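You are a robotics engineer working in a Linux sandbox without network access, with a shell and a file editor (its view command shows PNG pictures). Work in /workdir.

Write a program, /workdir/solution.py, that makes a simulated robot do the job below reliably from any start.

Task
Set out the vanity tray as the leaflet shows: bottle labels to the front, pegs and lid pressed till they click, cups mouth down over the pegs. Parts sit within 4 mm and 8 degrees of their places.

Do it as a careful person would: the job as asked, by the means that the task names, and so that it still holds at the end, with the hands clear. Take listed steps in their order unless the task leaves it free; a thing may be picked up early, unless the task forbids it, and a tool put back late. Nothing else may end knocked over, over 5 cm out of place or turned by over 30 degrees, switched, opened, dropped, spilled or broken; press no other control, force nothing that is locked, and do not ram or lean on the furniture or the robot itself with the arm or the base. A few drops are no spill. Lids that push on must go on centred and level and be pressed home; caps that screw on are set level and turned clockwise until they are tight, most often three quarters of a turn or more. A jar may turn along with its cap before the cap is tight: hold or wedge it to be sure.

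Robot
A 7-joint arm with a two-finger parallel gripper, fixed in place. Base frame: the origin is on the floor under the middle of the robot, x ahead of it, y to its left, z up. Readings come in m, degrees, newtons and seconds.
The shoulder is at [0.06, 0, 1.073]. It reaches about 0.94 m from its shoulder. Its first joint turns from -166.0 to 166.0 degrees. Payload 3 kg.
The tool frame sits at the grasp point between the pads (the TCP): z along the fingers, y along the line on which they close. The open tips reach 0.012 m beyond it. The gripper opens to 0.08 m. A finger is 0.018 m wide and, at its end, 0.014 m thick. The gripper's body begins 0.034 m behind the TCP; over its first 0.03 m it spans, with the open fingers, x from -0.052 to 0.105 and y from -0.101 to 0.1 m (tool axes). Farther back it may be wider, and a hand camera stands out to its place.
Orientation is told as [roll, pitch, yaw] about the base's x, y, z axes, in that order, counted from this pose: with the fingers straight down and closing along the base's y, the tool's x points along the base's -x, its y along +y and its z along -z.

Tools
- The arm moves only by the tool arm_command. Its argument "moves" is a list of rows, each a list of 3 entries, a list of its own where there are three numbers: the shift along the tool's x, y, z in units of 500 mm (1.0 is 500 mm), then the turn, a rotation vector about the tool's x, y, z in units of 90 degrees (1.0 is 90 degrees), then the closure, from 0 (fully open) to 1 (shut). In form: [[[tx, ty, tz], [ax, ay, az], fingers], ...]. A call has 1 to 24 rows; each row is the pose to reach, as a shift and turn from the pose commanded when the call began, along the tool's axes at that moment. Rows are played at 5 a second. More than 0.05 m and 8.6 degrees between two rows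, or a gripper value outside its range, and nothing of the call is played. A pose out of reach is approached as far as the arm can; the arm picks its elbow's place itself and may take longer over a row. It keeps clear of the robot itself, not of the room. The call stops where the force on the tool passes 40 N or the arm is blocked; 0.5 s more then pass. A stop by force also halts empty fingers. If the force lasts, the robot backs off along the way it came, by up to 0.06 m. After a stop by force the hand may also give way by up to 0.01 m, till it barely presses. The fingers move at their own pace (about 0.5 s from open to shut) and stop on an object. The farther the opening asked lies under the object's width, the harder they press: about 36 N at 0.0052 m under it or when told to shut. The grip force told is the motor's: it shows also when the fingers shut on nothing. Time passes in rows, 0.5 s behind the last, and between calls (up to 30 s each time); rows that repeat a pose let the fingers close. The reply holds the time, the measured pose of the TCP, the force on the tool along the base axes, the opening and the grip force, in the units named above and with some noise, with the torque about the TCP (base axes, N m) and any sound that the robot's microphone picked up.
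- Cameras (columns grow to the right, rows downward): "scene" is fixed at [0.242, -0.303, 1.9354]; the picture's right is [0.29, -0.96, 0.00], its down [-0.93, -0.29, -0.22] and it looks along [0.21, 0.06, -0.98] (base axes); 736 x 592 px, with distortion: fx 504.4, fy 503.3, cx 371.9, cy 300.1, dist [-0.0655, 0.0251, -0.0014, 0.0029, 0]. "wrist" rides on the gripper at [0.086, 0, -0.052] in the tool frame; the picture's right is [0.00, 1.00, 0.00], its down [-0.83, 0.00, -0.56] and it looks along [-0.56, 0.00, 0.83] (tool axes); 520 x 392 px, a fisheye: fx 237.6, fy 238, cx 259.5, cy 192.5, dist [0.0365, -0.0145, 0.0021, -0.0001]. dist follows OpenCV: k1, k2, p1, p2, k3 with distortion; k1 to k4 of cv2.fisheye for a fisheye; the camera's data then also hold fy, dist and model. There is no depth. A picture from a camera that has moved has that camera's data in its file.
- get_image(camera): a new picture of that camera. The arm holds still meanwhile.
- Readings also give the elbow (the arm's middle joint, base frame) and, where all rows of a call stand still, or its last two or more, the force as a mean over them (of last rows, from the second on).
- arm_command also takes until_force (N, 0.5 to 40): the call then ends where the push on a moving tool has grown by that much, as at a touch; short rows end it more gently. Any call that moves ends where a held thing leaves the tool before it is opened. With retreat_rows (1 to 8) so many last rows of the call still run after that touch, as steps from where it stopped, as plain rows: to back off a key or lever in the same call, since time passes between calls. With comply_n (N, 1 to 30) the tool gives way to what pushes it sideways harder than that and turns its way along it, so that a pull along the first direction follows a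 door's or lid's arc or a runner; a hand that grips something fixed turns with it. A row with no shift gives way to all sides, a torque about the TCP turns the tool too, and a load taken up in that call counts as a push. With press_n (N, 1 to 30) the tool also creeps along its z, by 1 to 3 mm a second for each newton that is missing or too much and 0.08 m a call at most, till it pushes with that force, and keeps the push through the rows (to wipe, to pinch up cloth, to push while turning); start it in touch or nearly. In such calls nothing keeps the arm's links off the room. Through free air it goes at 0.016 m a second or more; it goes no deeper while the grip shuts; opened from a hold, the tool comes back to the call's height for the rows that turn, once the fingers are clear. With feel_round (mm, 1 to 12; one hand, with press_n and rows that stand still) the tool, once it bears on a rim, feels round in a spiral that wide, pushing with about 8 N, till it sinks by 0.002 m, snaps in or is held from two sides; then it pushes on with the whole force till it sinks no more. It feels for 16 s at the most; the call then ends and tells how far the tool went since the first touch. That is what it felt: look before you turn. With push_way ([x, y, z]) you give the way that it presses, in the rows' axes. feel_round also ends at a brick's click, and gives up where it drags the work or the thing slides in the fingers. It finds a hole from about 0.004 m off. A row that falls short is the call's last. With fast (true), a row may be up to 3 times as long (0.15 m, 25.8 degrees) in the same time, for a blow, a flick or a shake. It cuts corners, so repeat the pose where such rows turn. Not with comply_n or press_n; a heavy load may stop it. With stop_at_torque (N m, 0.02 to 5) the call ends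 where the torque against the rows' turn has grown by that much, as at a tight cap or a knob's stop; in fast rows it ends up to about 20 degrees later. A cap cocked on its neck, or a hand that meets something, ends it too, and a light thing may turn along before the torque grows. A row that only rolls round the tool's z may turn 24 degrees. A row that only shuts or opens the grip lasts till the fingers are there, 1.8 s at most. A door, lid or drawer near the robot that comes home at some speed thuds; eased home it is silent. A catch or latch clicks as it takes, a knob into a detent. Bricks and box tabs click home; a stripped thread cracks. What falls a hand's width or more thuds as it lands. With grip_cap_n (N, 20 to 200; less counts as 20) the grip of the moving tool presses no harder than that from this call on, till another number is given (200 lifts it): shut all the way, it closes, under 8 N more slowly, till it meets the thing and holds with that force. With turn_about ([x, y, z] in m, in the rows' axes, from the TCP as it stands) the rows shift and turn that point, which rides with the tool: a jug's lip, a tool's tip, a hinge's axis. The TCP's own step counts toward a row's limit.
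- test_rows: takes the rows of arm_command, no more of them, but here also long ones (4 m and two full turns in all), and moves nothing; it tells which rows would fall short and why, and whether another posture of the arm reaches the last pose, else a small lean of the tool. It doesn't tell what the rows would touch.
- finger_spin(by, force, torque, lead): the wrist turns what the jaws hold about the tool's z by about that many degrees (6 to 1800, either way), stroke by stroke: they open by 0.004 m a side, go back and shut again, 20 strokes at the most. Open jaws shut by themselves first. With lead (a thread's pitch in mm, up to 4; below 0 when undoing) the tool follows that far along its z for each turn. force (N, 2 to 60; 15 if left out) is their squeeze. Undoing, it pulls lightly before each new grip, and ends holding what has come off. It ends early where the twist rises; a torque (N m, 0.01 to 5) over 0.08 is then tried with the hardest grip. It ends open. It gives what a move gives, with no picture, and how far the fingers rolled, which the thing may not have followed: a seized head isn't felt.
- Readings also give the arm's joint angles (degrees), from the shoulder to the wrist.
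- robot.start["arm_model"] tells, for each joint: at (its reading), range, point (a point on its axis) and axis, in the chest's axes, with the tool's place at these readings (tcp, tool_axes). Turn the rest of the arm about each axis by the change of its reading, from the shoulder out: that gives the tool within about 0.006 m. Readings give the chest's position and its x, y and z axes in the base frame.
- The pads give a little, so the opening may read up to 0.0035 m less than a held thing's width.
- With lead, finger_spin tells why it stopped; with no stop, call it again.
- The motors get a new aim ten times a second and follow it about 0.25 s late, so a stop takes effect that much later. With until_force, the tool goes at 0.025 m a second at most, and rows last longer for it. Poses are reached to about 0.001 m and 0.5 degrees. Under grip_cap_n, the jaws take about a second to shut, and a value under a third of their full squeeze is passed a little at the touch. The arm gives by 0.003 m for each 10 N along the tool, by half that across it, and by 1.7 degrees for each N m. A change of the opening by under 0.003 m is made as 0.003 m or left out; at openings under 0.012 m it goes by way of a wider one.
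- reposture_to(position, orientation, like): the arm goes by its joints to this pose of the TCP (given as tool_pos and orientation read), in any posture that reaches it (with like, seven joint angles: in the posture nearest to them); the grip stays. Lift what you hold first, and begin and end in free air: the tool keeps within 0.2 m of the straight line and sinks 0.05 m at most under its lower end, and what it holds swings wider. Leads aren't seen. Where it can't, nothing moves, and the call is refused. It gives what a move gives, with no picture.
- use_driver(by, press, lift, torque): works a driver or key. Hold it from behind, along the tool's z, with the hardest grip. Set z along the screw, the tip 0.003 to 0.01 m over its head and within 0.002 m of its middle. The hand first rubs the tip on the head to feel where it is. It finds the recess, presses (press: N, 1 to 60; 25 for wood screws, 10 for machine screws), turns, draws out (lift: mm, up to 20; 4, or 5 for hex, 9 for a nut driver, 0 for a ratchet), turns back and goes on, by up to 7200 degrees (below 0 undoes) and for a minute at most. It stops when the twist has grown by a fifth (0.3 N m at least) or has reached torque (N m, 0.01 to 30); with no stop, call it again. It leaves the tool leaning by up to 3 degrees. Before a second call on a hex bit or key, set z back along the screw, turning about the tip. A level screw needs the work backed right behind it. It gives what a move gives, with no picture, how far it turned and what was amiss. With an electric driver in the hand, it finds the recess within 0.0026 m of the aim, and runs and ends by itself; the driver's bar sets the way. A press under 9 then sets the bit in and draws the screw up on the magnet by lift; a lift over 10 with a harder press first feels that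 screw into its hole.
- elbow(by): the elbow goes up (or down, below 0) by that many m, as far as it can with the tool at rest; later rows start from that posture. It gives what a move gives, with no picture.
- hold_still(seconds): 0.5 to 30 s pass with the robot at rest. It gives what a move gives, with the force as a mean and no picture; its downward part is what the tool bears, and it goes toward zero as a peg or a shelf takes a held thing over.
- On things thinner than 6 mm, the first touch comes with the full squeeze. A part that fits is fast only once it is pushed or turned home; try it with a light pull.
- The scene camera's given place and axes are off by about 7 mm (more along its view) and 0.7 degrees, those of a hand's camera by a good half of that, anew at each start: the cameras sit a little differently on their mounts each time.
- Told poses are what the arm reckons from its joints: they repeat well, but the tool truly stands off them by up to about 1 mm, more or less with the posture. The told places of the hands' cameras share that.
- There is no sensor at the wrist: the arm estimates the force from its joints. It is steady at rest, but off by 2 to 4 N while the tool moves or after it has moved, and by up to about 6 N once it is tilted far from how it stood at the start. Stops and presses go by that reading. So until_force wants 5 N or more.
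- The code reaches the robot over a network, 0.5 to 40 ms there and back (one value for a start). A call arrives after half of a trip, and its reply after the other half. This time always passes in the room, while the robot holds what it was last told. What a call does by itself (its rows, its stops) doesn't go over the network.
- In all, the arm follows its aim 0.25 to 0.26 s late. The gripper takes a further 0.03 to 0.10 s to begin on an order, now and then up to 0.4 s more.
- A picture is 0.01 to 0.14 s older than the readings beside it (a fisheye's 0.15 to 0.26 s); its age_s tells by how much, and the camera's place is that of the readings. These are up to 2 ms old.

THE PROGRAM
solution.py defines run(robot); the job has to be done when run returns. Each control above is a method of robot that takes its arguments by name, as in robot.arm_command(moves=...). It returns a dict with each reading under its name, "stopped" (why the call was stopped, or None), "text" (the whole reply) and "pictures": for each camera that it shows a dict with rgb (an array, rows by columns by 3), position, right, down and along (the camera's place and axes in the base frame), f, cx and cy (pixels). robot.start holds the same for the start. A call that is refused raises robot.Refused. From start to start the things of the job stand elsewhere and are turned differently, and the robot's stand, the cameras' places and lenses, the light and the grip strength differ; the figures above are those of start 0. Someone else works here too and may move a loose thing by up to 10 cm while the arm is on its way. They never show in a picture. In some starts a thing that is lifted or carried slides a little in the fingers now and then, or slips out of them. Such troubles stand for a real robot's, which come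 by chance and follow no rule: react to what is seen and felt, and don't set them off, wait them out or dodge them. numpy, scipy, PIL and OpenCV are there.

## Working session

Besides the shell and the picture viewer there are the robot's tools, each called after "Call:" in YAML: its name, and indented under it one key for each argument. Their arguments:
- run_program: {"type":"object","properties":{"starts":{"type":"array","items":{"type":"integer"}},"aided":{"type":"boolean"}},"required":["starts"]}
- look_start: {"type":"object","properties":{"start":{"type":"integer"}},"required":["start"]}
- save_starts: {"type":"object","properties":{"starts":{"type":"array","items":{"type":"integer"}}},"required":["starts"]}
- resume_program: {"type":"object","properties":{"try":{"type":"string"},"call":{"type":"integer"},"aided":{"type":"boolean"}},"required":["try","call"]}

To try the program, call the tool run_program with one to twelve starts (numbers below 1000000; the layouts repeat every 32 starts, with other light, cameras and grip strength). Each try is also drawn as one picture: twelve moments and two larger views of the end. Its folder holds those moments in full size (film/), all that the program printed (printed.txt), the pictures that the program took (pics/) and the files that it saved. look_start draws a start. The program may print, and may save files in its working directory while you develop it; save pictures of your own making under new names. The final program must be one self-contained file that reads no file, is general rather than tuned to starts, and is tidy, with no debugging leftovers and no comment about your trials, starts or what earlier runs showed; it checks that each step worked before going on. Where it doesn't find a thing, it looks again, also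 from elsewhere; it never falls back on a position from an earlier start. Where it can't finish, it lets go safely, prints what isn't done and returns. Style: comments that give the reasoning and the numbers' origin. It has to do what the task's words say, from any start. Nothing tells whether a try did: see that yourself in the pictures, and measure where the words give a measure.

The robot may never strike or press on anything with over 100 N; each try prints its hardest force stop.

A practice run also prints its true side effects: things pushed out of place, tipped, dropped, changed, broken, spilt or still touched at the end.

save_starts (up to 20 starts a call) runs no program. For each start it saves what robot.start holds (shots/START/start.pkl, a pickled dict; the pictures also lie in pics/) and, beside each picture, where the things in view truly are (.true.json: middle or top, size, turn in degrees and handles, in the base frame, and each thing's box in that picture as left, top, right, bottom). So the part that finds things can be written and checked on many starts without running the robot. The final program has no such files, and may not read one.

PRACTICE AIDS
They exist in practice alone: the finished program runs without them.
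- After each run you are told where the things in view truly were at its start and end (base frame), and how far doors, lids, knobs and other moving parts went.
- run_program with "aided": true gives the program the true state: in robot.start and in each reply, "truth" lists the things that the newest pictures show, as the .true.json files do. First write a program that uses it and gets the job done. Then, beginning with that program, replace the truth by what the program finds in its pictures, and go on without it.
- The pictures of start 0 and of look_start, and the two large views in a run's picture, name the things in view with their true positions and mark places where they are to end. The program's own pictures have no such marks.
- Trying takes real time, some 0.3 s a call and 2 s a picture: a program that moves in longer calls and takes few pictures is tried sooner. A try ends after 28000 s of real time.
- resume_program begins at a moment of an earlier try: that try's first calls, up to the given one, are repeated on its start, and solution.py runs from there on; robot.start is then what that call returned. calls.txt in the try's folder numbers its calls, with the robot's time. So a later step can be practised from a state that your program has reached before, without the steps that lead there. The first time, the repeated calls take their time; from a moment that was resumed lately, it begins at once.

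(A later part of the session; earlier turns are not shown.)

View /workdir/tmp/o.png

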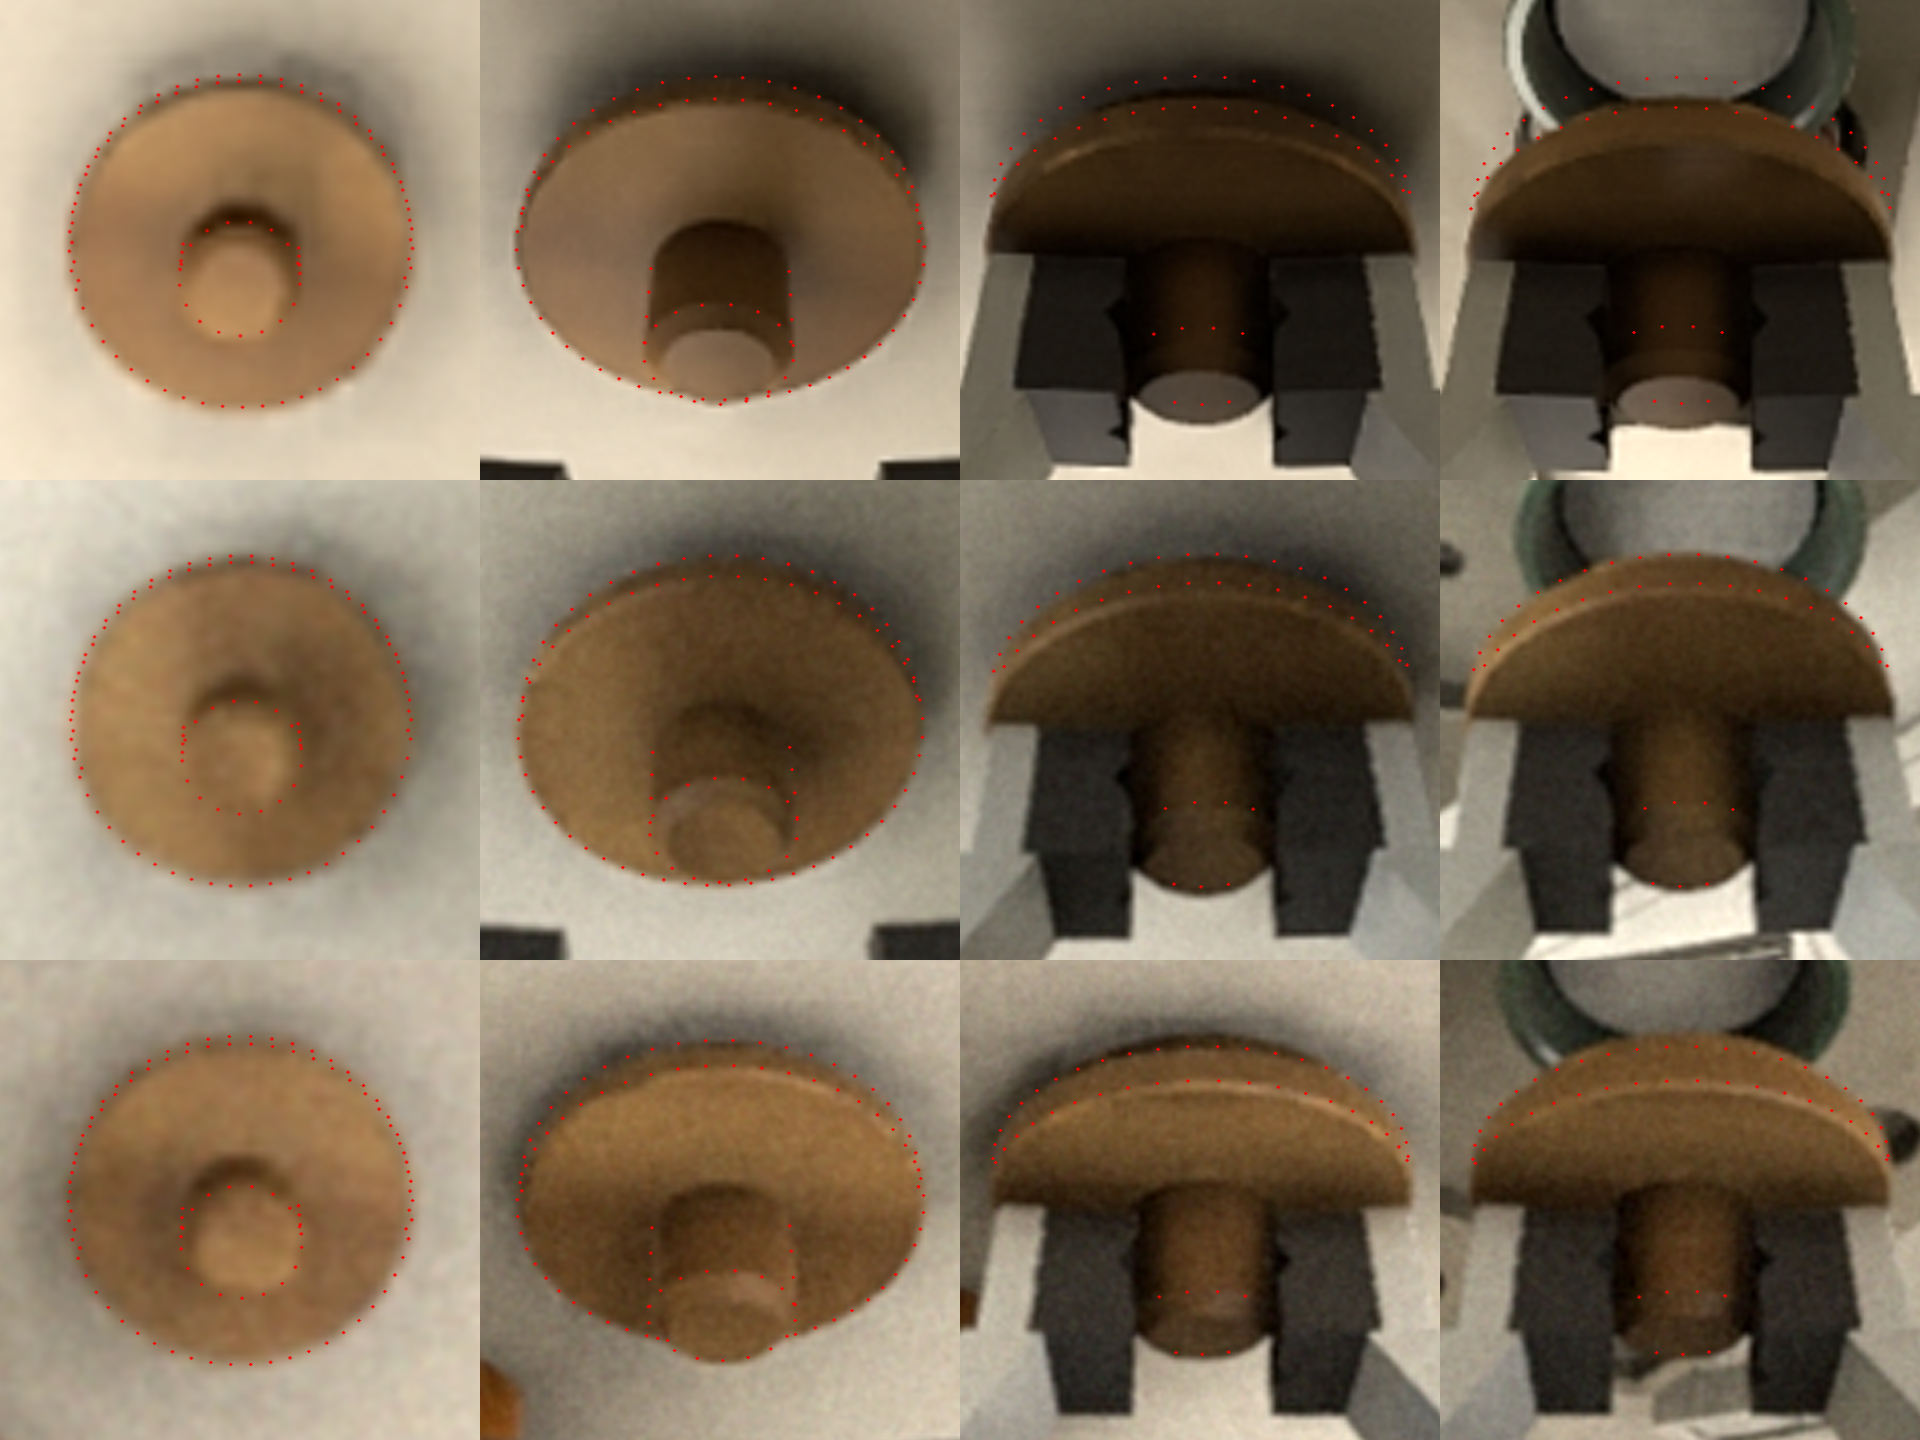

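```bash
cd /workdir && wc -l src/*.py && cat src/a_geom.py src/b_view.py
```

```text
  204 src/a_geom.py
  160 src/b_view.py
  234 src/c_parts.py
  311 src/d_find.py
  232 src/e_arm.py
  281 src/f_plan.py
  515 src/g_job.py
    4 src/z_run.py
 1941 total
from dataclasses import dataclass
from functools import cache, cached_property

import cv2
import numpy as np
from scipy.ndimage import gaussian_filter1d, grey_closing
from scipy.spatial import ConvexHull, Delaunay
from scipy.spatial.transform import Rotation

MM = 1e-3
DEG = np.pi / 180
UP = np.array([0.0, 0.0, 1.0])


# ----------------------------------------------------------------------------------------------
# Poses, as 4 x 4 matrices
# ----------------------------------------------------------------------------------------------

def pose(position=(0, 0, 0), axes=None):
    T = np.eye(4)
    T[:3, 3] = position
    if axes is not None:
        T[:3, :3] = axes
    return T


def rotation(vector):
    return cv2.Rodrigues(np.asarray(vector, float))[0]


def upright(x, y, z, yaw=0.0):
    return pose((x, y, z), rotation((0, 0, yaw)))


def inverse(T):
    return np.linalg.inv(T)


def transform(T, points):
    return np.asarray(points) @ T[:3, :3].T + T[:3, 3]


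def shifted(T, shift):
    return pose(T[:3, 3] + shift, T[:3, :3])


def stepped(step):
    """The pose that a shift and a rotation vector (six numbers) lead to."""
    return pose(step[:3], rotation(step[3:6]))


def nudged(T, step):
    """T after a small shift and turn in the base's axes, about its own origin."""
    return pose(T[:3, 3] + step[:3], rotation(step[3:6]) @ T[:3, :3])


def yaw_of(T):
    return np.arctan2(T[1, 0] - T[0, 1], T[0, 0] + T[1, 1])


def lean_of(T):
    return np.arccos(np.clip(T[2, 2], -1, 1))


def wrap(angle, period=2 * np.pi):
    return (angle + period / 2) % period - period / 2


def unit(vectors):
    return vectors / (np.linalg.norm(vectors, axis=-1, keepdims=True) + 1e-12)


def gap(A, B):
    """Distance and angle between two poses."""
    turn = Rotation.from_matrix(A[:3, :3].T @ B[:3, :3])
    return np.linalg.norm(A[:3, 3] - B[:3, 3]), turn.magnitude()


# ----------------------------------------------------------------------------------------------
# Shapes: convex solids (what hides and what collides) and edges (what a picture shows)
# ----------------------------------------------------------------------------------------------

def circle(radius, z, x=0.0, y=0.0, sides=32):
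    angle = np.arange(sides) * 2 * np.pi / sides
    return np.stack([x + radius * np.cos(angle), y + radius * np.sin(angle), np.full(sides, z)], 1)


def rectangle(length, width, z, x=0.0, y=0.0):
    signs = np.array([[-1, -1, 0], [1, -1, 0], [1, 1, 0], [-1, 1, 0]])
    return signs * [length / 2, width / 2, 0] + [x, y, z]


class Shape:
    """A thing's form. It is built in millimetres and kept in metres, with z up from its foot."""

    def __init__(self):
        self.solids = []                # (corners, face planes) of each convex piece
        self.points = np.zeros((0, 3))  # samples on its fixed edges ...
        self.tangents = np.zeros((0, 3))
        self.hollow = np.zeros(0, bool)  # ... and whether they rim a hollow, which looks darker
        self.cones = []                 # round walls, whose outline depends on the viewpoint

    def solid(self, *rings):
        corners = np.vstack(rings) * MM
        planes = np.unique(ConvexHull(corners).equations.round(6), axis=0)
        self.solids.append((corners, planes))
        return self

    def _edge(self, points, tangents, hollow):
        self.points = np.vstack([self.points, points * MM])
        self.tangents = np.vstack([self.tangents, unit(tangents)])
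        self.hollow = np.append(self.hollow, np.full(len(points), hollow))
        return self

    def line(self, a, b, hollow=False, spare=2.5, spacing=3.0):
        """A straight edge. Its ends are spared, since corners are rounded and blurred."""
        a, b = np.array(a, float), np.array(b, float)
        length = np.linalg.norm(b - a)
        if length <= 2 * spare:
            return self
        along = np.linspace(spare, length - spare, int(np.clip(length / spacing, 2, 30)))
        return self._edge(a + np.outer(along / length, b - a), np.tile(b - a, (len(along), 1)), hollow)

    def outline(self, corners, **style):
        for a, b in zip(corners, np.roll(corners, -1, 0)):
            self.line(a, b, **style)
        return self

    def ring(self, radius, z, x=0.0, y=0.0, hollow=False):
        points = circle(radius, z, x, y, int(np.clip(2.2 * radius, 16, 56)))
        return self._edge(points, np.cross(UP, points - [x, y, z]), hollow)

    def box(self, length, width, height, foot=0.0, spare=2.5):
        low, high = rectangle(length, width, foot), rectangle(length, width, height)
        for a, b in zip(low, high):
            self.line(a, b, spare=spare)
        return self.solid(low, high).outline(low, spare=spare).outline(high, spare=spare)

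    def lathe(self, profile, rings=()):
        """A turned body through the given (radius, height) pairs; rings are its visible creases."""
        for (r0, z0), (r1, z1) in zip(profile, profile[1:]):
            if z1 > z0:
                self.solid(circle(r0, z0, sides=20), circle(r1, z1, sides=20))
                if z1 - z0 > 6:
                    self.cones.append(np.array([r0, z0, r1, z1]) * MM)
        for radius, z in rings:
            self.ring(radius, z)
        return self

    def edges(self, eye):
        """Edge samples (points, tangents, hollow) as seen from eye, all in the shape's own frame."""
        points, tangents = [self.points], [self.tangents]
        bearing, reach = np.arctan2(eye[1], eye[0]), np.hypot(eye[0], eye[1])
        for r0, z0, r1, z1 in self.cones:
            # Sight lines graze a cone where cos(angle) = its radius at eye level / the eye's reach.
            level = r0 + (r1 - r0) * (eye[2] - z0) / (z1 - z0)
            if abs(level) < 0.95 * reach:
                share = np.linspace(0.08, 0.92, int(np.clip((z1 - z0) / (3 * MM), 3, 24)))[:, None]
                for angle in bearing + np.arccos(level / reach) * np.array([-1, 1]):
                    out = np.array([np.cos(angle), np.sin(angle), 0])
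                    a, b = r0 * out + z0 * UP, r1 * out + z1 * UP
                    points.append(a + share * (b - a))
                    tangents.append(np.tile(unit(b - a), (len(share), 1)))
        points = np.vstack(points)
        return points, np.vstack(tangents), np.pad(self.hollow, (0, len(points) - len(self.hollow)))

    def entry(self, starts, ends, grow):
        """The share of each segment at which it enters the shape, grown by so much (else inf)."""
        starts = np.broadcast_to(starts, ends.shape)
        span = ends - starts
        way = unit(span)
        first = np.full(len(ends), np.inf)
        for corners, planes in self.solids:
            middle = corners.mean(0)
            size = np.linalg.norm(corners - middle, axis=1).max() + abs(grow)
            to_middle = middle - starts
            passing = (to_middle ** 2).sum(1) - (to_middle * way).sum(1) ** 2
            near = np.flatnonzero(passing < size ** 2)
            if len(near):
                rate = span[near] @ planes[:, :3].T
                room = grow - planes[:, 3] - starts[near] @ planes[:, :3].T
                cut = room / np.where(rate == 0, 1e-12, rate)
                enter = np.maximum(np.where(rate < 0, cut, 0).max(1), 0)
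                leave = np.minimum(np.where(rate >= 0, cut, 1).min(1), 1)
                first[near] = np.minimum(first[near], np.where(enter < leave, enter, np.inf))
        return first

    def hides(self, eye, points, grow):
        return np.isfinite(self.entry(eye, points, grow))

    def corners(self):
        return np.vstack([corners for corners, _ in self.solids])

    @cache
    def skin(self, spacing):
        """Points all over the surface, about so far apart."""
        points = []
        for corners, _ in self.solids:
            for a, b, c in corners[ConvexHull(corners).simplices]:
                n = int(max(np.linalg.norm([a - b, b - c, c - a], axis=1)) / spacing) + 1
                i, j = np.array([(i, j) for i in range(n + 1) for j in range(n + 1 - i)]).T / n
                points.append(a + np.outer(i, b - a) + np.outer(j, c - a))
        points = np.vstack([self.corners()] + points)
        return points[np.unique(np.round(points / spacing), axis=0, return_index=True)[1]]


# ----------------------------------------------------------------------------------------------
# Pictures, and fitting shapes to their edges
# ----------------------------------------------------------------------------------------------

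class View:
    """One picture of the hand's camera, with the poses that the tool and the camera had."""

    def __init__(self, picture, tool, mount, opening):
        self.rgb = picture["rgb"].astype(np.float32)
        self.smooth = cv2.GaussianBlur(self.rgb, (0, 0), 0.6)
        self.tool, self.camera = tool, tool @ mount
        self.own = [(PALM, tool), (finger_shape(opening), tool)]    # what of the hand is in the way
        self.focal = np.array([picture["f"], picture.get("fy", picture["f"])])
        self.centre = np.array([picture["cx"], picture["cy"]])
        self.lens = picture["dist"]
        # The brightest fifth of any picture of the work is the white counter.
        some = self.smooth[::4, ::4].reshape(-1, 3)
        self.white = np.median(some[some.sum(1) >= np.percentile(some.sum(1), 80)], 0)

    @property
    def eye(self):
        return self.camera[:3, 3]

    def pixels(self, local):
        """Pixels of points given in the camera's frame, and whether they are in the picture."""
        x, y, z = local[..., 0], local[..., 1], local[..., 2]
        off_axis = np.sqrt(x * x + y * y) + 1e-9
        angle = np.arctan2(off_axis, z)
        k, a2 = self.lens, angle * angle
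        scale = angle * (1 + a2 * (k[0] + a2 * (k[1] + a2 * (k[2] + a2 * k[3])))) / off_axis
        u, v = x * scale * self.focal[0] + self.centre[0], y * scale * self.focal[1] + self.centre[1]
        rows, columns = self.rgb.shape[:2]
        # The fisheye's picture is a disc that goes black a little beyond 59 degrees.
        inside = (u > 3) & (v > 3) & (u < columns - 4) & (v < rows - 4) & (angle < 59 * DEG)
        return np.stack([u, v], -1), inside

    def project(self, points):
        return self.pixels(transform(inverse(self.camera), points))

    def sample(self, pixels, image=None, method=cv2.INTER_LINEAR):
        image = self.smooth if image is None else image
        if pixels.size == 0:
            return np.zeros(pixels.shape[:-1] + image.shape[2:], np.float32)
        grid = pixels.reshape(len(pixels), -1, 2).astype(np.float32)
        values = cv2.remap(image, grid, None, method, borderMode=cv2.BORDER_REPLICATE)
        return values.reshape(pixels.shape[:-1] + image.shape[2:])

    def tint(self, rgb):
        """Redness, blueness and log(brightness), all against the counter: free of cast and light."""
        level = (np.maximum(rgb, 0) + 6) / (self.white + 6)     # 6 damps the grain in the dark
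        top = level.max(-1, keepdims=True)
        return np.concatenate([(level[..., ::2] - level[..., 1:2]) / top, np.log(top)], -1)

    def clear(self, points, others=()):
        """Which points are in the picture with neither the robot nor the other things before them."""
        seen = self.project(points)[1]
        for shape, T, grow in [(s, T, 2 * MM) for s, T in self.own] + [(s, T, MM) for s, T in others]:
            back, index = inverse(T), np.flatnonzero(seen)
            seen[index] = ~shape.hides(transform(back, self.eye), transform(back, points[index]), grow)
        return seen

    def visible_edges(self, shape, T, others=()):
        """The shape's edge samples that show: own points, pixels, normals in the picture, hollow."""
        eye = transform(inverse(T), self.eye)
        points, tangents, hollow = shape.edges(eye)
        keep = ~shape.hides(eye, points, -0.4 * MM)
        keep[keep] = self.clear(transform(T, points[keep]), others)
        points, tangents, hollow = points[keep], tangents[keep], hollow[keep]
        pixels = self.project(transform(T, points))[0]
        along = unit(self.project(transform(T, points + 0.5 * MM * tangents))[0] - pixels)
        # Rims run anticlockwise seen from above, so this normal points out of the hollow.
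        return points, pixels, along[:, ::-1] * [-1, 1], hollow

    def steps(self, pixels, normals, hollow, reach):
        """Seeks a step in colour within reach of each pixel, along its normal: (offset, strength).

        Strength runs from 0 (no more than grain) to 1 (a clear edge)."""
        across = np.arange(-reach - 1, reach + 1.01, 0.5)
        along = normals[:, ::-1] * [1, -1]
        grid = (pixels[:, None, None] + across[:, None, None] * normals[:, None, None]
                + np.array([-1.5, 0, 1.5])[:, None] * along[:, None, None])
        profile = self.sample(grid, method=cv2.INTER_CUBIC).mean(2)
        slope = profile[:, 2:] - profile[:, :-2]
        size = np.where(hollow[:, None], slope.mean(2), np.sqrt((slope ** 2).mean(2)))
        before, middle, after = size[:, :-2], size[:, 1:-1], size[:, 2:]
        places = across[2:-2]
        merit = np.sqrt(np.maximum(middle, 0)) * np.exp(-0.5 * (places / reach) ** 2)
        merit *= (middle >= before) & (middle > after)
        best = (np.arange(len(pixels)), merit.argmax(1))
        bend = np.minimum(before[best] - 2 * middle[best] + after[best], -1e-6)
        offset = places[best[1]] + np.clip(0.25 * (before[best] - after[best]) / bend, -0.25, 0.25)
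        # The grain makes slopes of up to about 1.5 grey levels a pixel.
        strength = np.clip((middle[best] - 1.5) / 4, 0, 1) * (merit[best] > 0)
        return offset, strength

    def confirms(self, shape, T, others=()):
        """How many of the shape's edge samples lie on edges in the picture."""
        _, pixels, normals, hollow = self.visible_edges(shape, T, others)
        offset, strength = self.steps(pixels, normals, hollow, 2)
        return strength[np.abs(offset) < 1].sum()


@dataclass
class Fit:
    step: np.ndarray      # the numbers that were sought
    spread: np.ndarray    # their standard deviations
    support: float        # the share of the visible edges that the pictures confirm
    count: int            # the number of visible edge samples


def fit_edges(shape, placing, sigma, reaches, others=()):
    """Finds the numbers that lay the shape's edges on those in the pictures.

    placing(numbers) gives a (view, camera pose, shape pose) for each picture; sigma tells how far
    each number may be from zero; reaches are the search widths in pixels, one for each round."""
    sigma = np.array(sigma, float)
    free = np.flatnonzero(sigma > 0)
    step = np.zeros(len(sigma))
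    for reach in reaches:
        matches, strengths = [], []
        for view, camera, T in placing(step):
            # Seen from a camera that has moved, the shape is as if it had moved the other way.
            points, pixels, normals, hollow = view.visible_edges(
                shape, view.camera @ inverse(camera) @ T, others)
            offset, strength = view.steps(pixels, normals, hollow, reach)
            matches.append((points, normals, (pixels * normals).sum(1) + offset))
            strengths.append(strength)
        strength = np.concatenate(strengths)

        def misses(numbers):
            return np.concatenate([
                (view.pixels(transform(inverse(camera) @ T, points))[0] * normals).sum(1) - found
                for (view, camera, T), (points, normals, found) in zip(placing(numbers), matches)])

        miss = misses(step)
        probes = np.diag(0.01 * sigma)[free]
        jacobian = np.stack([(misses(step + probe) - miss) / 0.01 for probe in probes], 1)
        change = np.zeros(len(free))
        for width in np.geomspace(0.6 * reach, max(0.2 * reach, 0.45), 6):
            weight = strength / (1 + ((miss + jacobian @ change) / width) ** 2) ** 2
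            # Neighbouring samples err alike, so each counts as if it were 1 pixel uncertain.
            normal = jacobian.T @ (jacobian * weight[:, None]) + np.eye(len(free))
            change = -np.linalg.solve(normal, jacobian.T @ (weight * miss) + step[free] / sigma[free])
        step[free] += change * sigma[free]
    spread = np.zeros(len(sigma))
    spread[free] = np.sqrt(np.diag(np.linalg.inv(normal))) * sigma[free]
    agree = strength * (np.abs(miss + jacobian @ change) < 0.8)
    return Fit(step, spread, agree.sum() / max(len(agree), 1), len(agree))


def fit_pose(shape, T, views, sigma, reaches, others=()):
    """Refines the pose of a shape at rest; sigma is for shifts and turns in the base's axes."""
    def placing(step):
        moved = nudged(T, step)
        return [(view, view.camera, moved) for view in views]

    fit = fit_edges(shape, placing, sigma, reaches, others)
    return nudged(T, fit.step), fit
```

```bash
cd /workdir && cat src/c_parts.py
```

```text
# ----------------------------------------------------------------------------------------------
# The set. Sizes (mm) and colours were measured on the parts; fronts are towards their own -y.
# ----------------------------------------------------------------------------------------------

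COUNTER = 0.74          # the counter's nominal height; the calibration measures it anew
TRAY_TOP, TRAY_FLOOR = 20, 10
CADDY_TOP, CELL_FLOOR = 62, 5
DISH_TOP, DISH_FLOOR = 22, 14
PEG_X = (93.8, 174.4)
BOTTLE_X = (-84.1, -39.1, 5.9, 50.9)
BACK_ROW, FRONT_ROW, SLOT = 40.1, -49.7, (144.1, -54.6)
# The caddy's cells: x, y, length, width.
CELLS = {"yellow carton": (-23.2, -13.4, 42.5, 19), "pink carton": (23.2, -13.4, 42.5, 19),
         "teal kit": (-31.3, 12.6, 28.4, 19.6), "comb": (0, 12.6, 28.4, 15.7),
         "orange kit": (31.3, 12.6, 28.4, 19.6)}


def tray_shape():
    shape = Shape().solid(rectangle(440, 180, 0), rectangle(440, 180, TRAY_TOP))
    shape.outline(rectangle(438, 179, TRAY_TOP - 0.7), spare=12, spacing=12)
    rounds = [(30, -174, BACK_ROW), (25, 22.9, BACK_ROW)] + [(38.6, x, BACK_ROW) for x in PEG_X]
    for radius, x, y in rounds + [(15, x, FRONT_ROW) for x in BOTTLE_X]:
        shape.ring(radius, TRAY_TOP, x, y, hollow=True)
    for length, width, x, y in [(102.2, 60.2, -74, BACK_ROW), (84.2, 58.2, -164, FRONT_ROW),
                                (62, 4.7, *SLOT)]:
        shape.outline(rectangle(length, width, TRAY_TOP, x, y), hollow=True, spacing=4)
    return shape


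def caddy_shape():
    foot, top = rectangle(99.6, 57.6, 0), rectangle(99.6, 57.6, CADDY_TOP)
    shape = Shape().solid(foot, top).outline(foot, spare=5).outline(top, spare=5)
    for x, y, length, width in CELLS.values():
        shape.outline(rectangle(length, width, CADDY_TOP, x, y), hollow=True)
    return shape


def rack_shape():
    shape = Shape().box(309, 49, 35, spare=5)
    for x in (-45, 12):                             # two cells that stay empty
        shape.outline(rectangle(41.5, 17.5, 35, x), hollow=True)
    return shape


def on_leaflet(*places):
    """Points of the sheet, which leans back by 30 degrees, from their x and their way up it."""
    return np.array([(x, up * np.cos(60 * DEG), 6.6 + up * np.sin(60 * DEG)) for x, up in places])


def leaflet_shape():
    face = on_leaflet((-210, 0), (210, 0), (210, 300), (-210, 300))
    return Shape().solid(face, rectangle(420, 170, 0, y=83)).outline(face, spacing=12)


def dispenser_shape():
    shape = Shape().lathe([(28.8, 0), (28.8, 115), (25, 127), (16, 138), (16, 152.5), (4, 152.5),
                           (4, 179), (11.7, 179), (11.7, 189.5)],
                          [(28.8, 1), (16, 152.5), (11.7, 179), (11.7, 189.5)])
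    shape.solid(rectangle(7.6, 27, 184, y=-23.5), rectangle(1, 27, 187.5, y=-23.5))     # the spout
    for x in (-3.8, 3.8):
        shape.line((x, -11, 184), (x, -37, 184), spacing=1.5)
    return shape


def sign_shape():
    shape = Shape().box(60, 3, 80)
    for x in (-30, 30):     # seen edge on, as it is in the hand, only its ends tell where it is
        for z in (0, 80):
            shape.line((x, -1.5, z), (x, 1.5, z), spare=0.9, spacing=0.7)
    return shape


def dish_shape():
    shape = Shape().solid(rectangle(82, 56, 0), rectangle(82, 56, DISH_FLOOR))
    for length, width, x, y in [(9, 56, -36.5, 0), (9, 56, 36.5, 0), (82, 9, 0, -23.5), (82, 9, 0, 23.5)]:
        shape.solid(rectangle(length, width, DISH_FLOOR, x, y), rectangle(length, width, DISH_TOP, x, y))
    for length, width, z in [(82, 56, 0), (81.5, 55.5, 21.5), (65, 39, 21)]:
        shape.outline(rectangle(length, width, z), spare=6)
    return shape


@dataclass
class Hold:
    """A way to take a part from above. At yaw 0 the fingers close along its y, the camera at -x."""
    width: float            # of the part between the pads
    tips: float             # how low the finger tips go on it
    yaws: tuple = tuple(range(0, 360, 15))
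    x: float = 0
    slack: float = 0        # how far the hand may also be off that place, along the pads
    spare: float = 6        # between each open pad and the part
    cost: float = 0
    final: bool = True      # fit for seating the part, not only for setting it aside
    tilts: tuple = (0, 8, -8, 16, -16, 24, -24, 32, -32, 40, -40, 48, -48, 56, -56)


ACROSS, LENGTHWISE = (0, 180), (90, 270)


@dataclass(eq=False)
class Kind:
    """What all parts of one sort share."""
    shape: Shape
    period: float           # the turn (degrees) after which its form is the same; 0 if it is round
    core: list              # inner points at which its colour shows from above
    holds: list = ()
    stands: bool = True     # whether it can be set aside on the bare counter
    squeeze: float = 200    # the most that the fingers may press it with (N); 200 is no limit
    dent: float = 0         # if even 20 N would crush it: how far the fingers may press it in
    alike: tuple = (0,)     # the turns (degrees) after which it looks nearly the same from afar


def along_x(z, *places):
    return [(x, 0, z) for x in places]


def round_z(radius, z):
    return circle(radius, z, sides=4).tolist()


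def turned(profile, rings):
    return Shape().lathe(profile, rings)


TRAY = Kind(tray_shape(), 360, [])
LEAFLET = Kind(leaflet_shape(), 360,        # its colour is that of its darkest pictures
               on_leaflet((100, 36), (145, 36), (190, 36), (-15, 29), (55, 20), (-160, 136)))
RACK = Kind(rack_shape(), 360, along_x(34, -148, -74, -16, 148))
BLOCK = Kind(Shape().box(99.5, 39.5, 20), 180, along_x(20, -42, 0, 42))
PEG = Kind(turned([(4.8, 0), (4.8, 6), (8, 6), (8, 58.3), (5.1, 61.4)],
                  [(4.8, 0), (8, 58.3), (5.1, 61.4)]), 0,
           along_x(52, -3, 3), [Hold(16, 42, slack=6)], stands=False)
CUP = Kind(turned([(36, 0), (36, 4), (34.3, 4), (26.3, 85.3)], [(26.3, 85.3), (33.6, 12.5)]), 0,
           round_z(14, 84), [Hold(59, 52, slack=5)], dent=4)
JAR = Kind(turned([(24, 0), (24, 55)], [(24, 0), (23.9, 55)]), 0, round_z(22, 54),
           [Hold(48, 37, slack=6), Hold(48, 44, cost=0.5)])
LID = Kind(turned([(20.5, 0), (20.5, 6), (23.8, 6), (23.8, 11.5), (8, 11.5), (8, 25.3)],
                  [(23.8, 11.5), (23.8, 7.3), (8, 25.3)]), 0, round_z(15, 10), [Hold(16, 13.5)])
CADDY = Kind(caddy_shape(), 360, along_x(CADDY_TOP - 1, -47, -15, 15, 47),
             [Hold(58, 44, ACROSS, slack=20), Hold(58, 52, ACROSS, slack=20, cost=1),
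              Hold(58, 44, ACROSS, slack=42, cost=2, final=False)], alike=(0, 180))
CARTON = Kind(Shape().box(39.8, 16, 100), 180, along_x(100, -12, 0, 12),
              [Hold(16, 80, ACROSS, slack=12), Hold(40, 80, LENGTHWISE, cost=1),
               Hold(16, 90, ACROSS, slack=18, cost=2, final=False), Hold(40, 90, LENGTHWISE, slack=6, cost=2, final=False)], squeeze=20)
KIT = Kind(Shape().box(26, 17, 190), 180, along_x(190, -6, 6), [Hold(17, 168, ACROSS)], stands=False, squeeze=20)
COMB = Kind(Shape().box(26, 13, 150), 180, along_x(120, -6, 6), [Hold(13, 131, ACROSS)], stands=False, squeeze=20)
DISPENSER = Kind(dispenser_shape(), 360, round_z(8, 152) + round_z(5, 188),
                 [Hold(23.4, 174, LENGTHWISE), Hold(23.4, 174, (70, 110, 250, 290), cost=0.5)],
                 alike=tuple(range(0, 360, 4)))
DISH = Kind(dish_shape(), 180, along_x(22, -37, -15, 15, 37),
            [Hold(9, 17, LENGTHWISE, x, slack=7, tilts=(0, 8, -8, 16, -16)) for x in (-36.5, 36.5)] + [Hold(56, 8, ACROSS, slack=22)])
SOAP = Kind(Shape().box(52.3, 30.5, 19.5, foot=1.2, spare=5), 180, along_x(20, -16, 0, 16),
            [Hold(54, 9.5, LENGTHWISE, slack=7), Hold(34, 9.5, ACROSS, slack=15)])
# A bottle is seated with the camera before its label, so that the label's way can be measured.
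BOTTLE = Kind(turned([(14, 0), (14, 63), (10.4, 67), (10.4, 83.5)], [(13.9, 0.5), (10, 83.5)]), 0, round_z(3, 82),
              [Hold(20, 68, (90,), spare=4), Hold(20, 68, (75, 105), spare=4, cost=0.5),
               Hold(20, 68, (60, 120), spare=4, cost=2), Hold(20, 68, final=False)])
SIGN = Kind(sign_shape(), 180, along_x(74, -18, 0, 18), [Hold(3, 62, ACROSS)], stands=False)


@dataclass(eq=False)
class Thing:
    name: str
    kind: Kind
    colour: tuple = None    # as View.tint gives it
    home: tuple = None      # a part that comes in a holder: the holder's name, and x and z in it
    seat: tuple = None      # what it goes into: that thing's name, and x, y and z of its foot there
    depth: float = 10       # how far its foot goes under the rim of its seat
    turns: tuple = (0,)     # the ways (degrees) that it may face in its seat
    clicks: bool = False
    covers: str = None      # what must be in place under it
    pose: np.ndarray = None
    host: "Thing" = None    # what it stands in now
    seated: bool = False
    failed: tuple = ()      # the grips that led to trouble
    label: np.ndarray = 0   # a bottle: the misfit of each turn of its label, from all pictures so far


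@dataclass
class Place:
    """Where a part can stand: in the frame of the thing that holds it, or else on the counter."""
    local: np.ndarray
    host: Thing = None
    depth: float = 0        # how far (m) its foot goes under the host's rim

    @property
    def pose(self):
        return self.local if self.host is None else self.host.pose @ self.local

    def snug(self, kind):
        """Whether a part of this kind has so little play here that it may land on the rim."""
        return self.host is not None and kind not in (CUP, SOAP)


WHITE = (0, -0.02, 0)


def make_things():
    """The furniture, and then the parts in the leaflet's order."""
    any_way, either = tuple(range(0, 360, 15)), (0, 180)

    def on_tray(x, y, z=TRAY_FLOOR):
        return "tray", x, y, z

    def in_caddy(name, kind, colour, home=None):
        return Thing(name, kind, colour, home and ("rack", home, 5),
                     ("caddy", *CELLS[name][:2], CELL_FLOOR), CADDY_TOP - CELL_FLOOR, either)

    sides = list(zip(("left", "right"), (-25, 25), PEG_X))
    bottles = [("shampoo", (0.35, -0.33, -0.1)), ("conditioner", WHITE),
               ("shower gel", (-0.36, -0.32, -0.4)), ("body lotion", (-0.21, 0.32, -0.2))]
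    return {thing.name: thing for thing in [
        Thing("tray", TRAY), Thing("leaflet", LEAFLET, (0.03, -0.06, -0.9)),
        Thing("rack", RACK, (0.2, -0.24, -0.3)), Thing("peg block", BLOCK, (0.19, -0.2, -0.42)),
        *[Thing(f"{side} peg", PEG, (0.2, -0.5, -0.45), ("peg block", home, 14),
                on_tray(x, BACK_ROW, 4), 6, any_way, clicks=True) for side, home, x in sides],
        *[Thing(f"{side} cup", CUP, WHITE, seat=on_tray(x, BACK_ROW), turns=any_way, covers=f"{side} peg")
          for side, _, x in sides],
        Thing("jar", JAR, (-0.1, -0.06, -0.6), seat=on_tray(22.9, BACK_ROW), turns=any_way),
        Thing("lid", LID, (0.2, -0.21, -0.36), None, ("jar", 0, 0, 50), 6, any_way, clicks=True),
        Thing("caddy", CADDY, (0.01, -0.01, -1.5), seat=on_tray(-74, BACK_ROW)),
        in_caddy("yellow carton", CARTON, (0.08, -0.56, -0.15)),
        in_caddy("pink carton", CARTON, (0.25, 0.05, -0.12)),
        # With both kits beside it, in the rack or in the caddy, the hand can't get down to the comb.
        in_caddy("orange kit", KIT, (0.37, -0.3, -0.12), home=51),
        in_caddy("comb", COMB, (-0.05, -0.04, -0.7), home=85),
        in_caddy("teal kit", KIT, (-0.5, 0.12, -0.3), home=125),
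        Thing("dispenser", DISPENSER, (0.03, -0.07, -1.8), seat=on_tray(-174, BACK_ROW)),
        Thing("dish", DISH, WHITE, seat=on_tray(-164, FRONT_ROW), turns=either),
        Thing("soap", SOAP, (0.12, 0.26, -0.2), None, ("dish", 0, 0, DISH_FLOOR), DISH_TOP - DISH_FLOOR, either),
        *[Thing(name, BOTTLE, colour, seat=on_tray(x, FRONT_ROW))
          for (name, colour), x in zip(bottles, BOTTLE_X)],
        Thing("sign", SIGN, (0.04, -0.07, -0.2), ("rack", -112, 5), on_tray(*SLOT))]}
```

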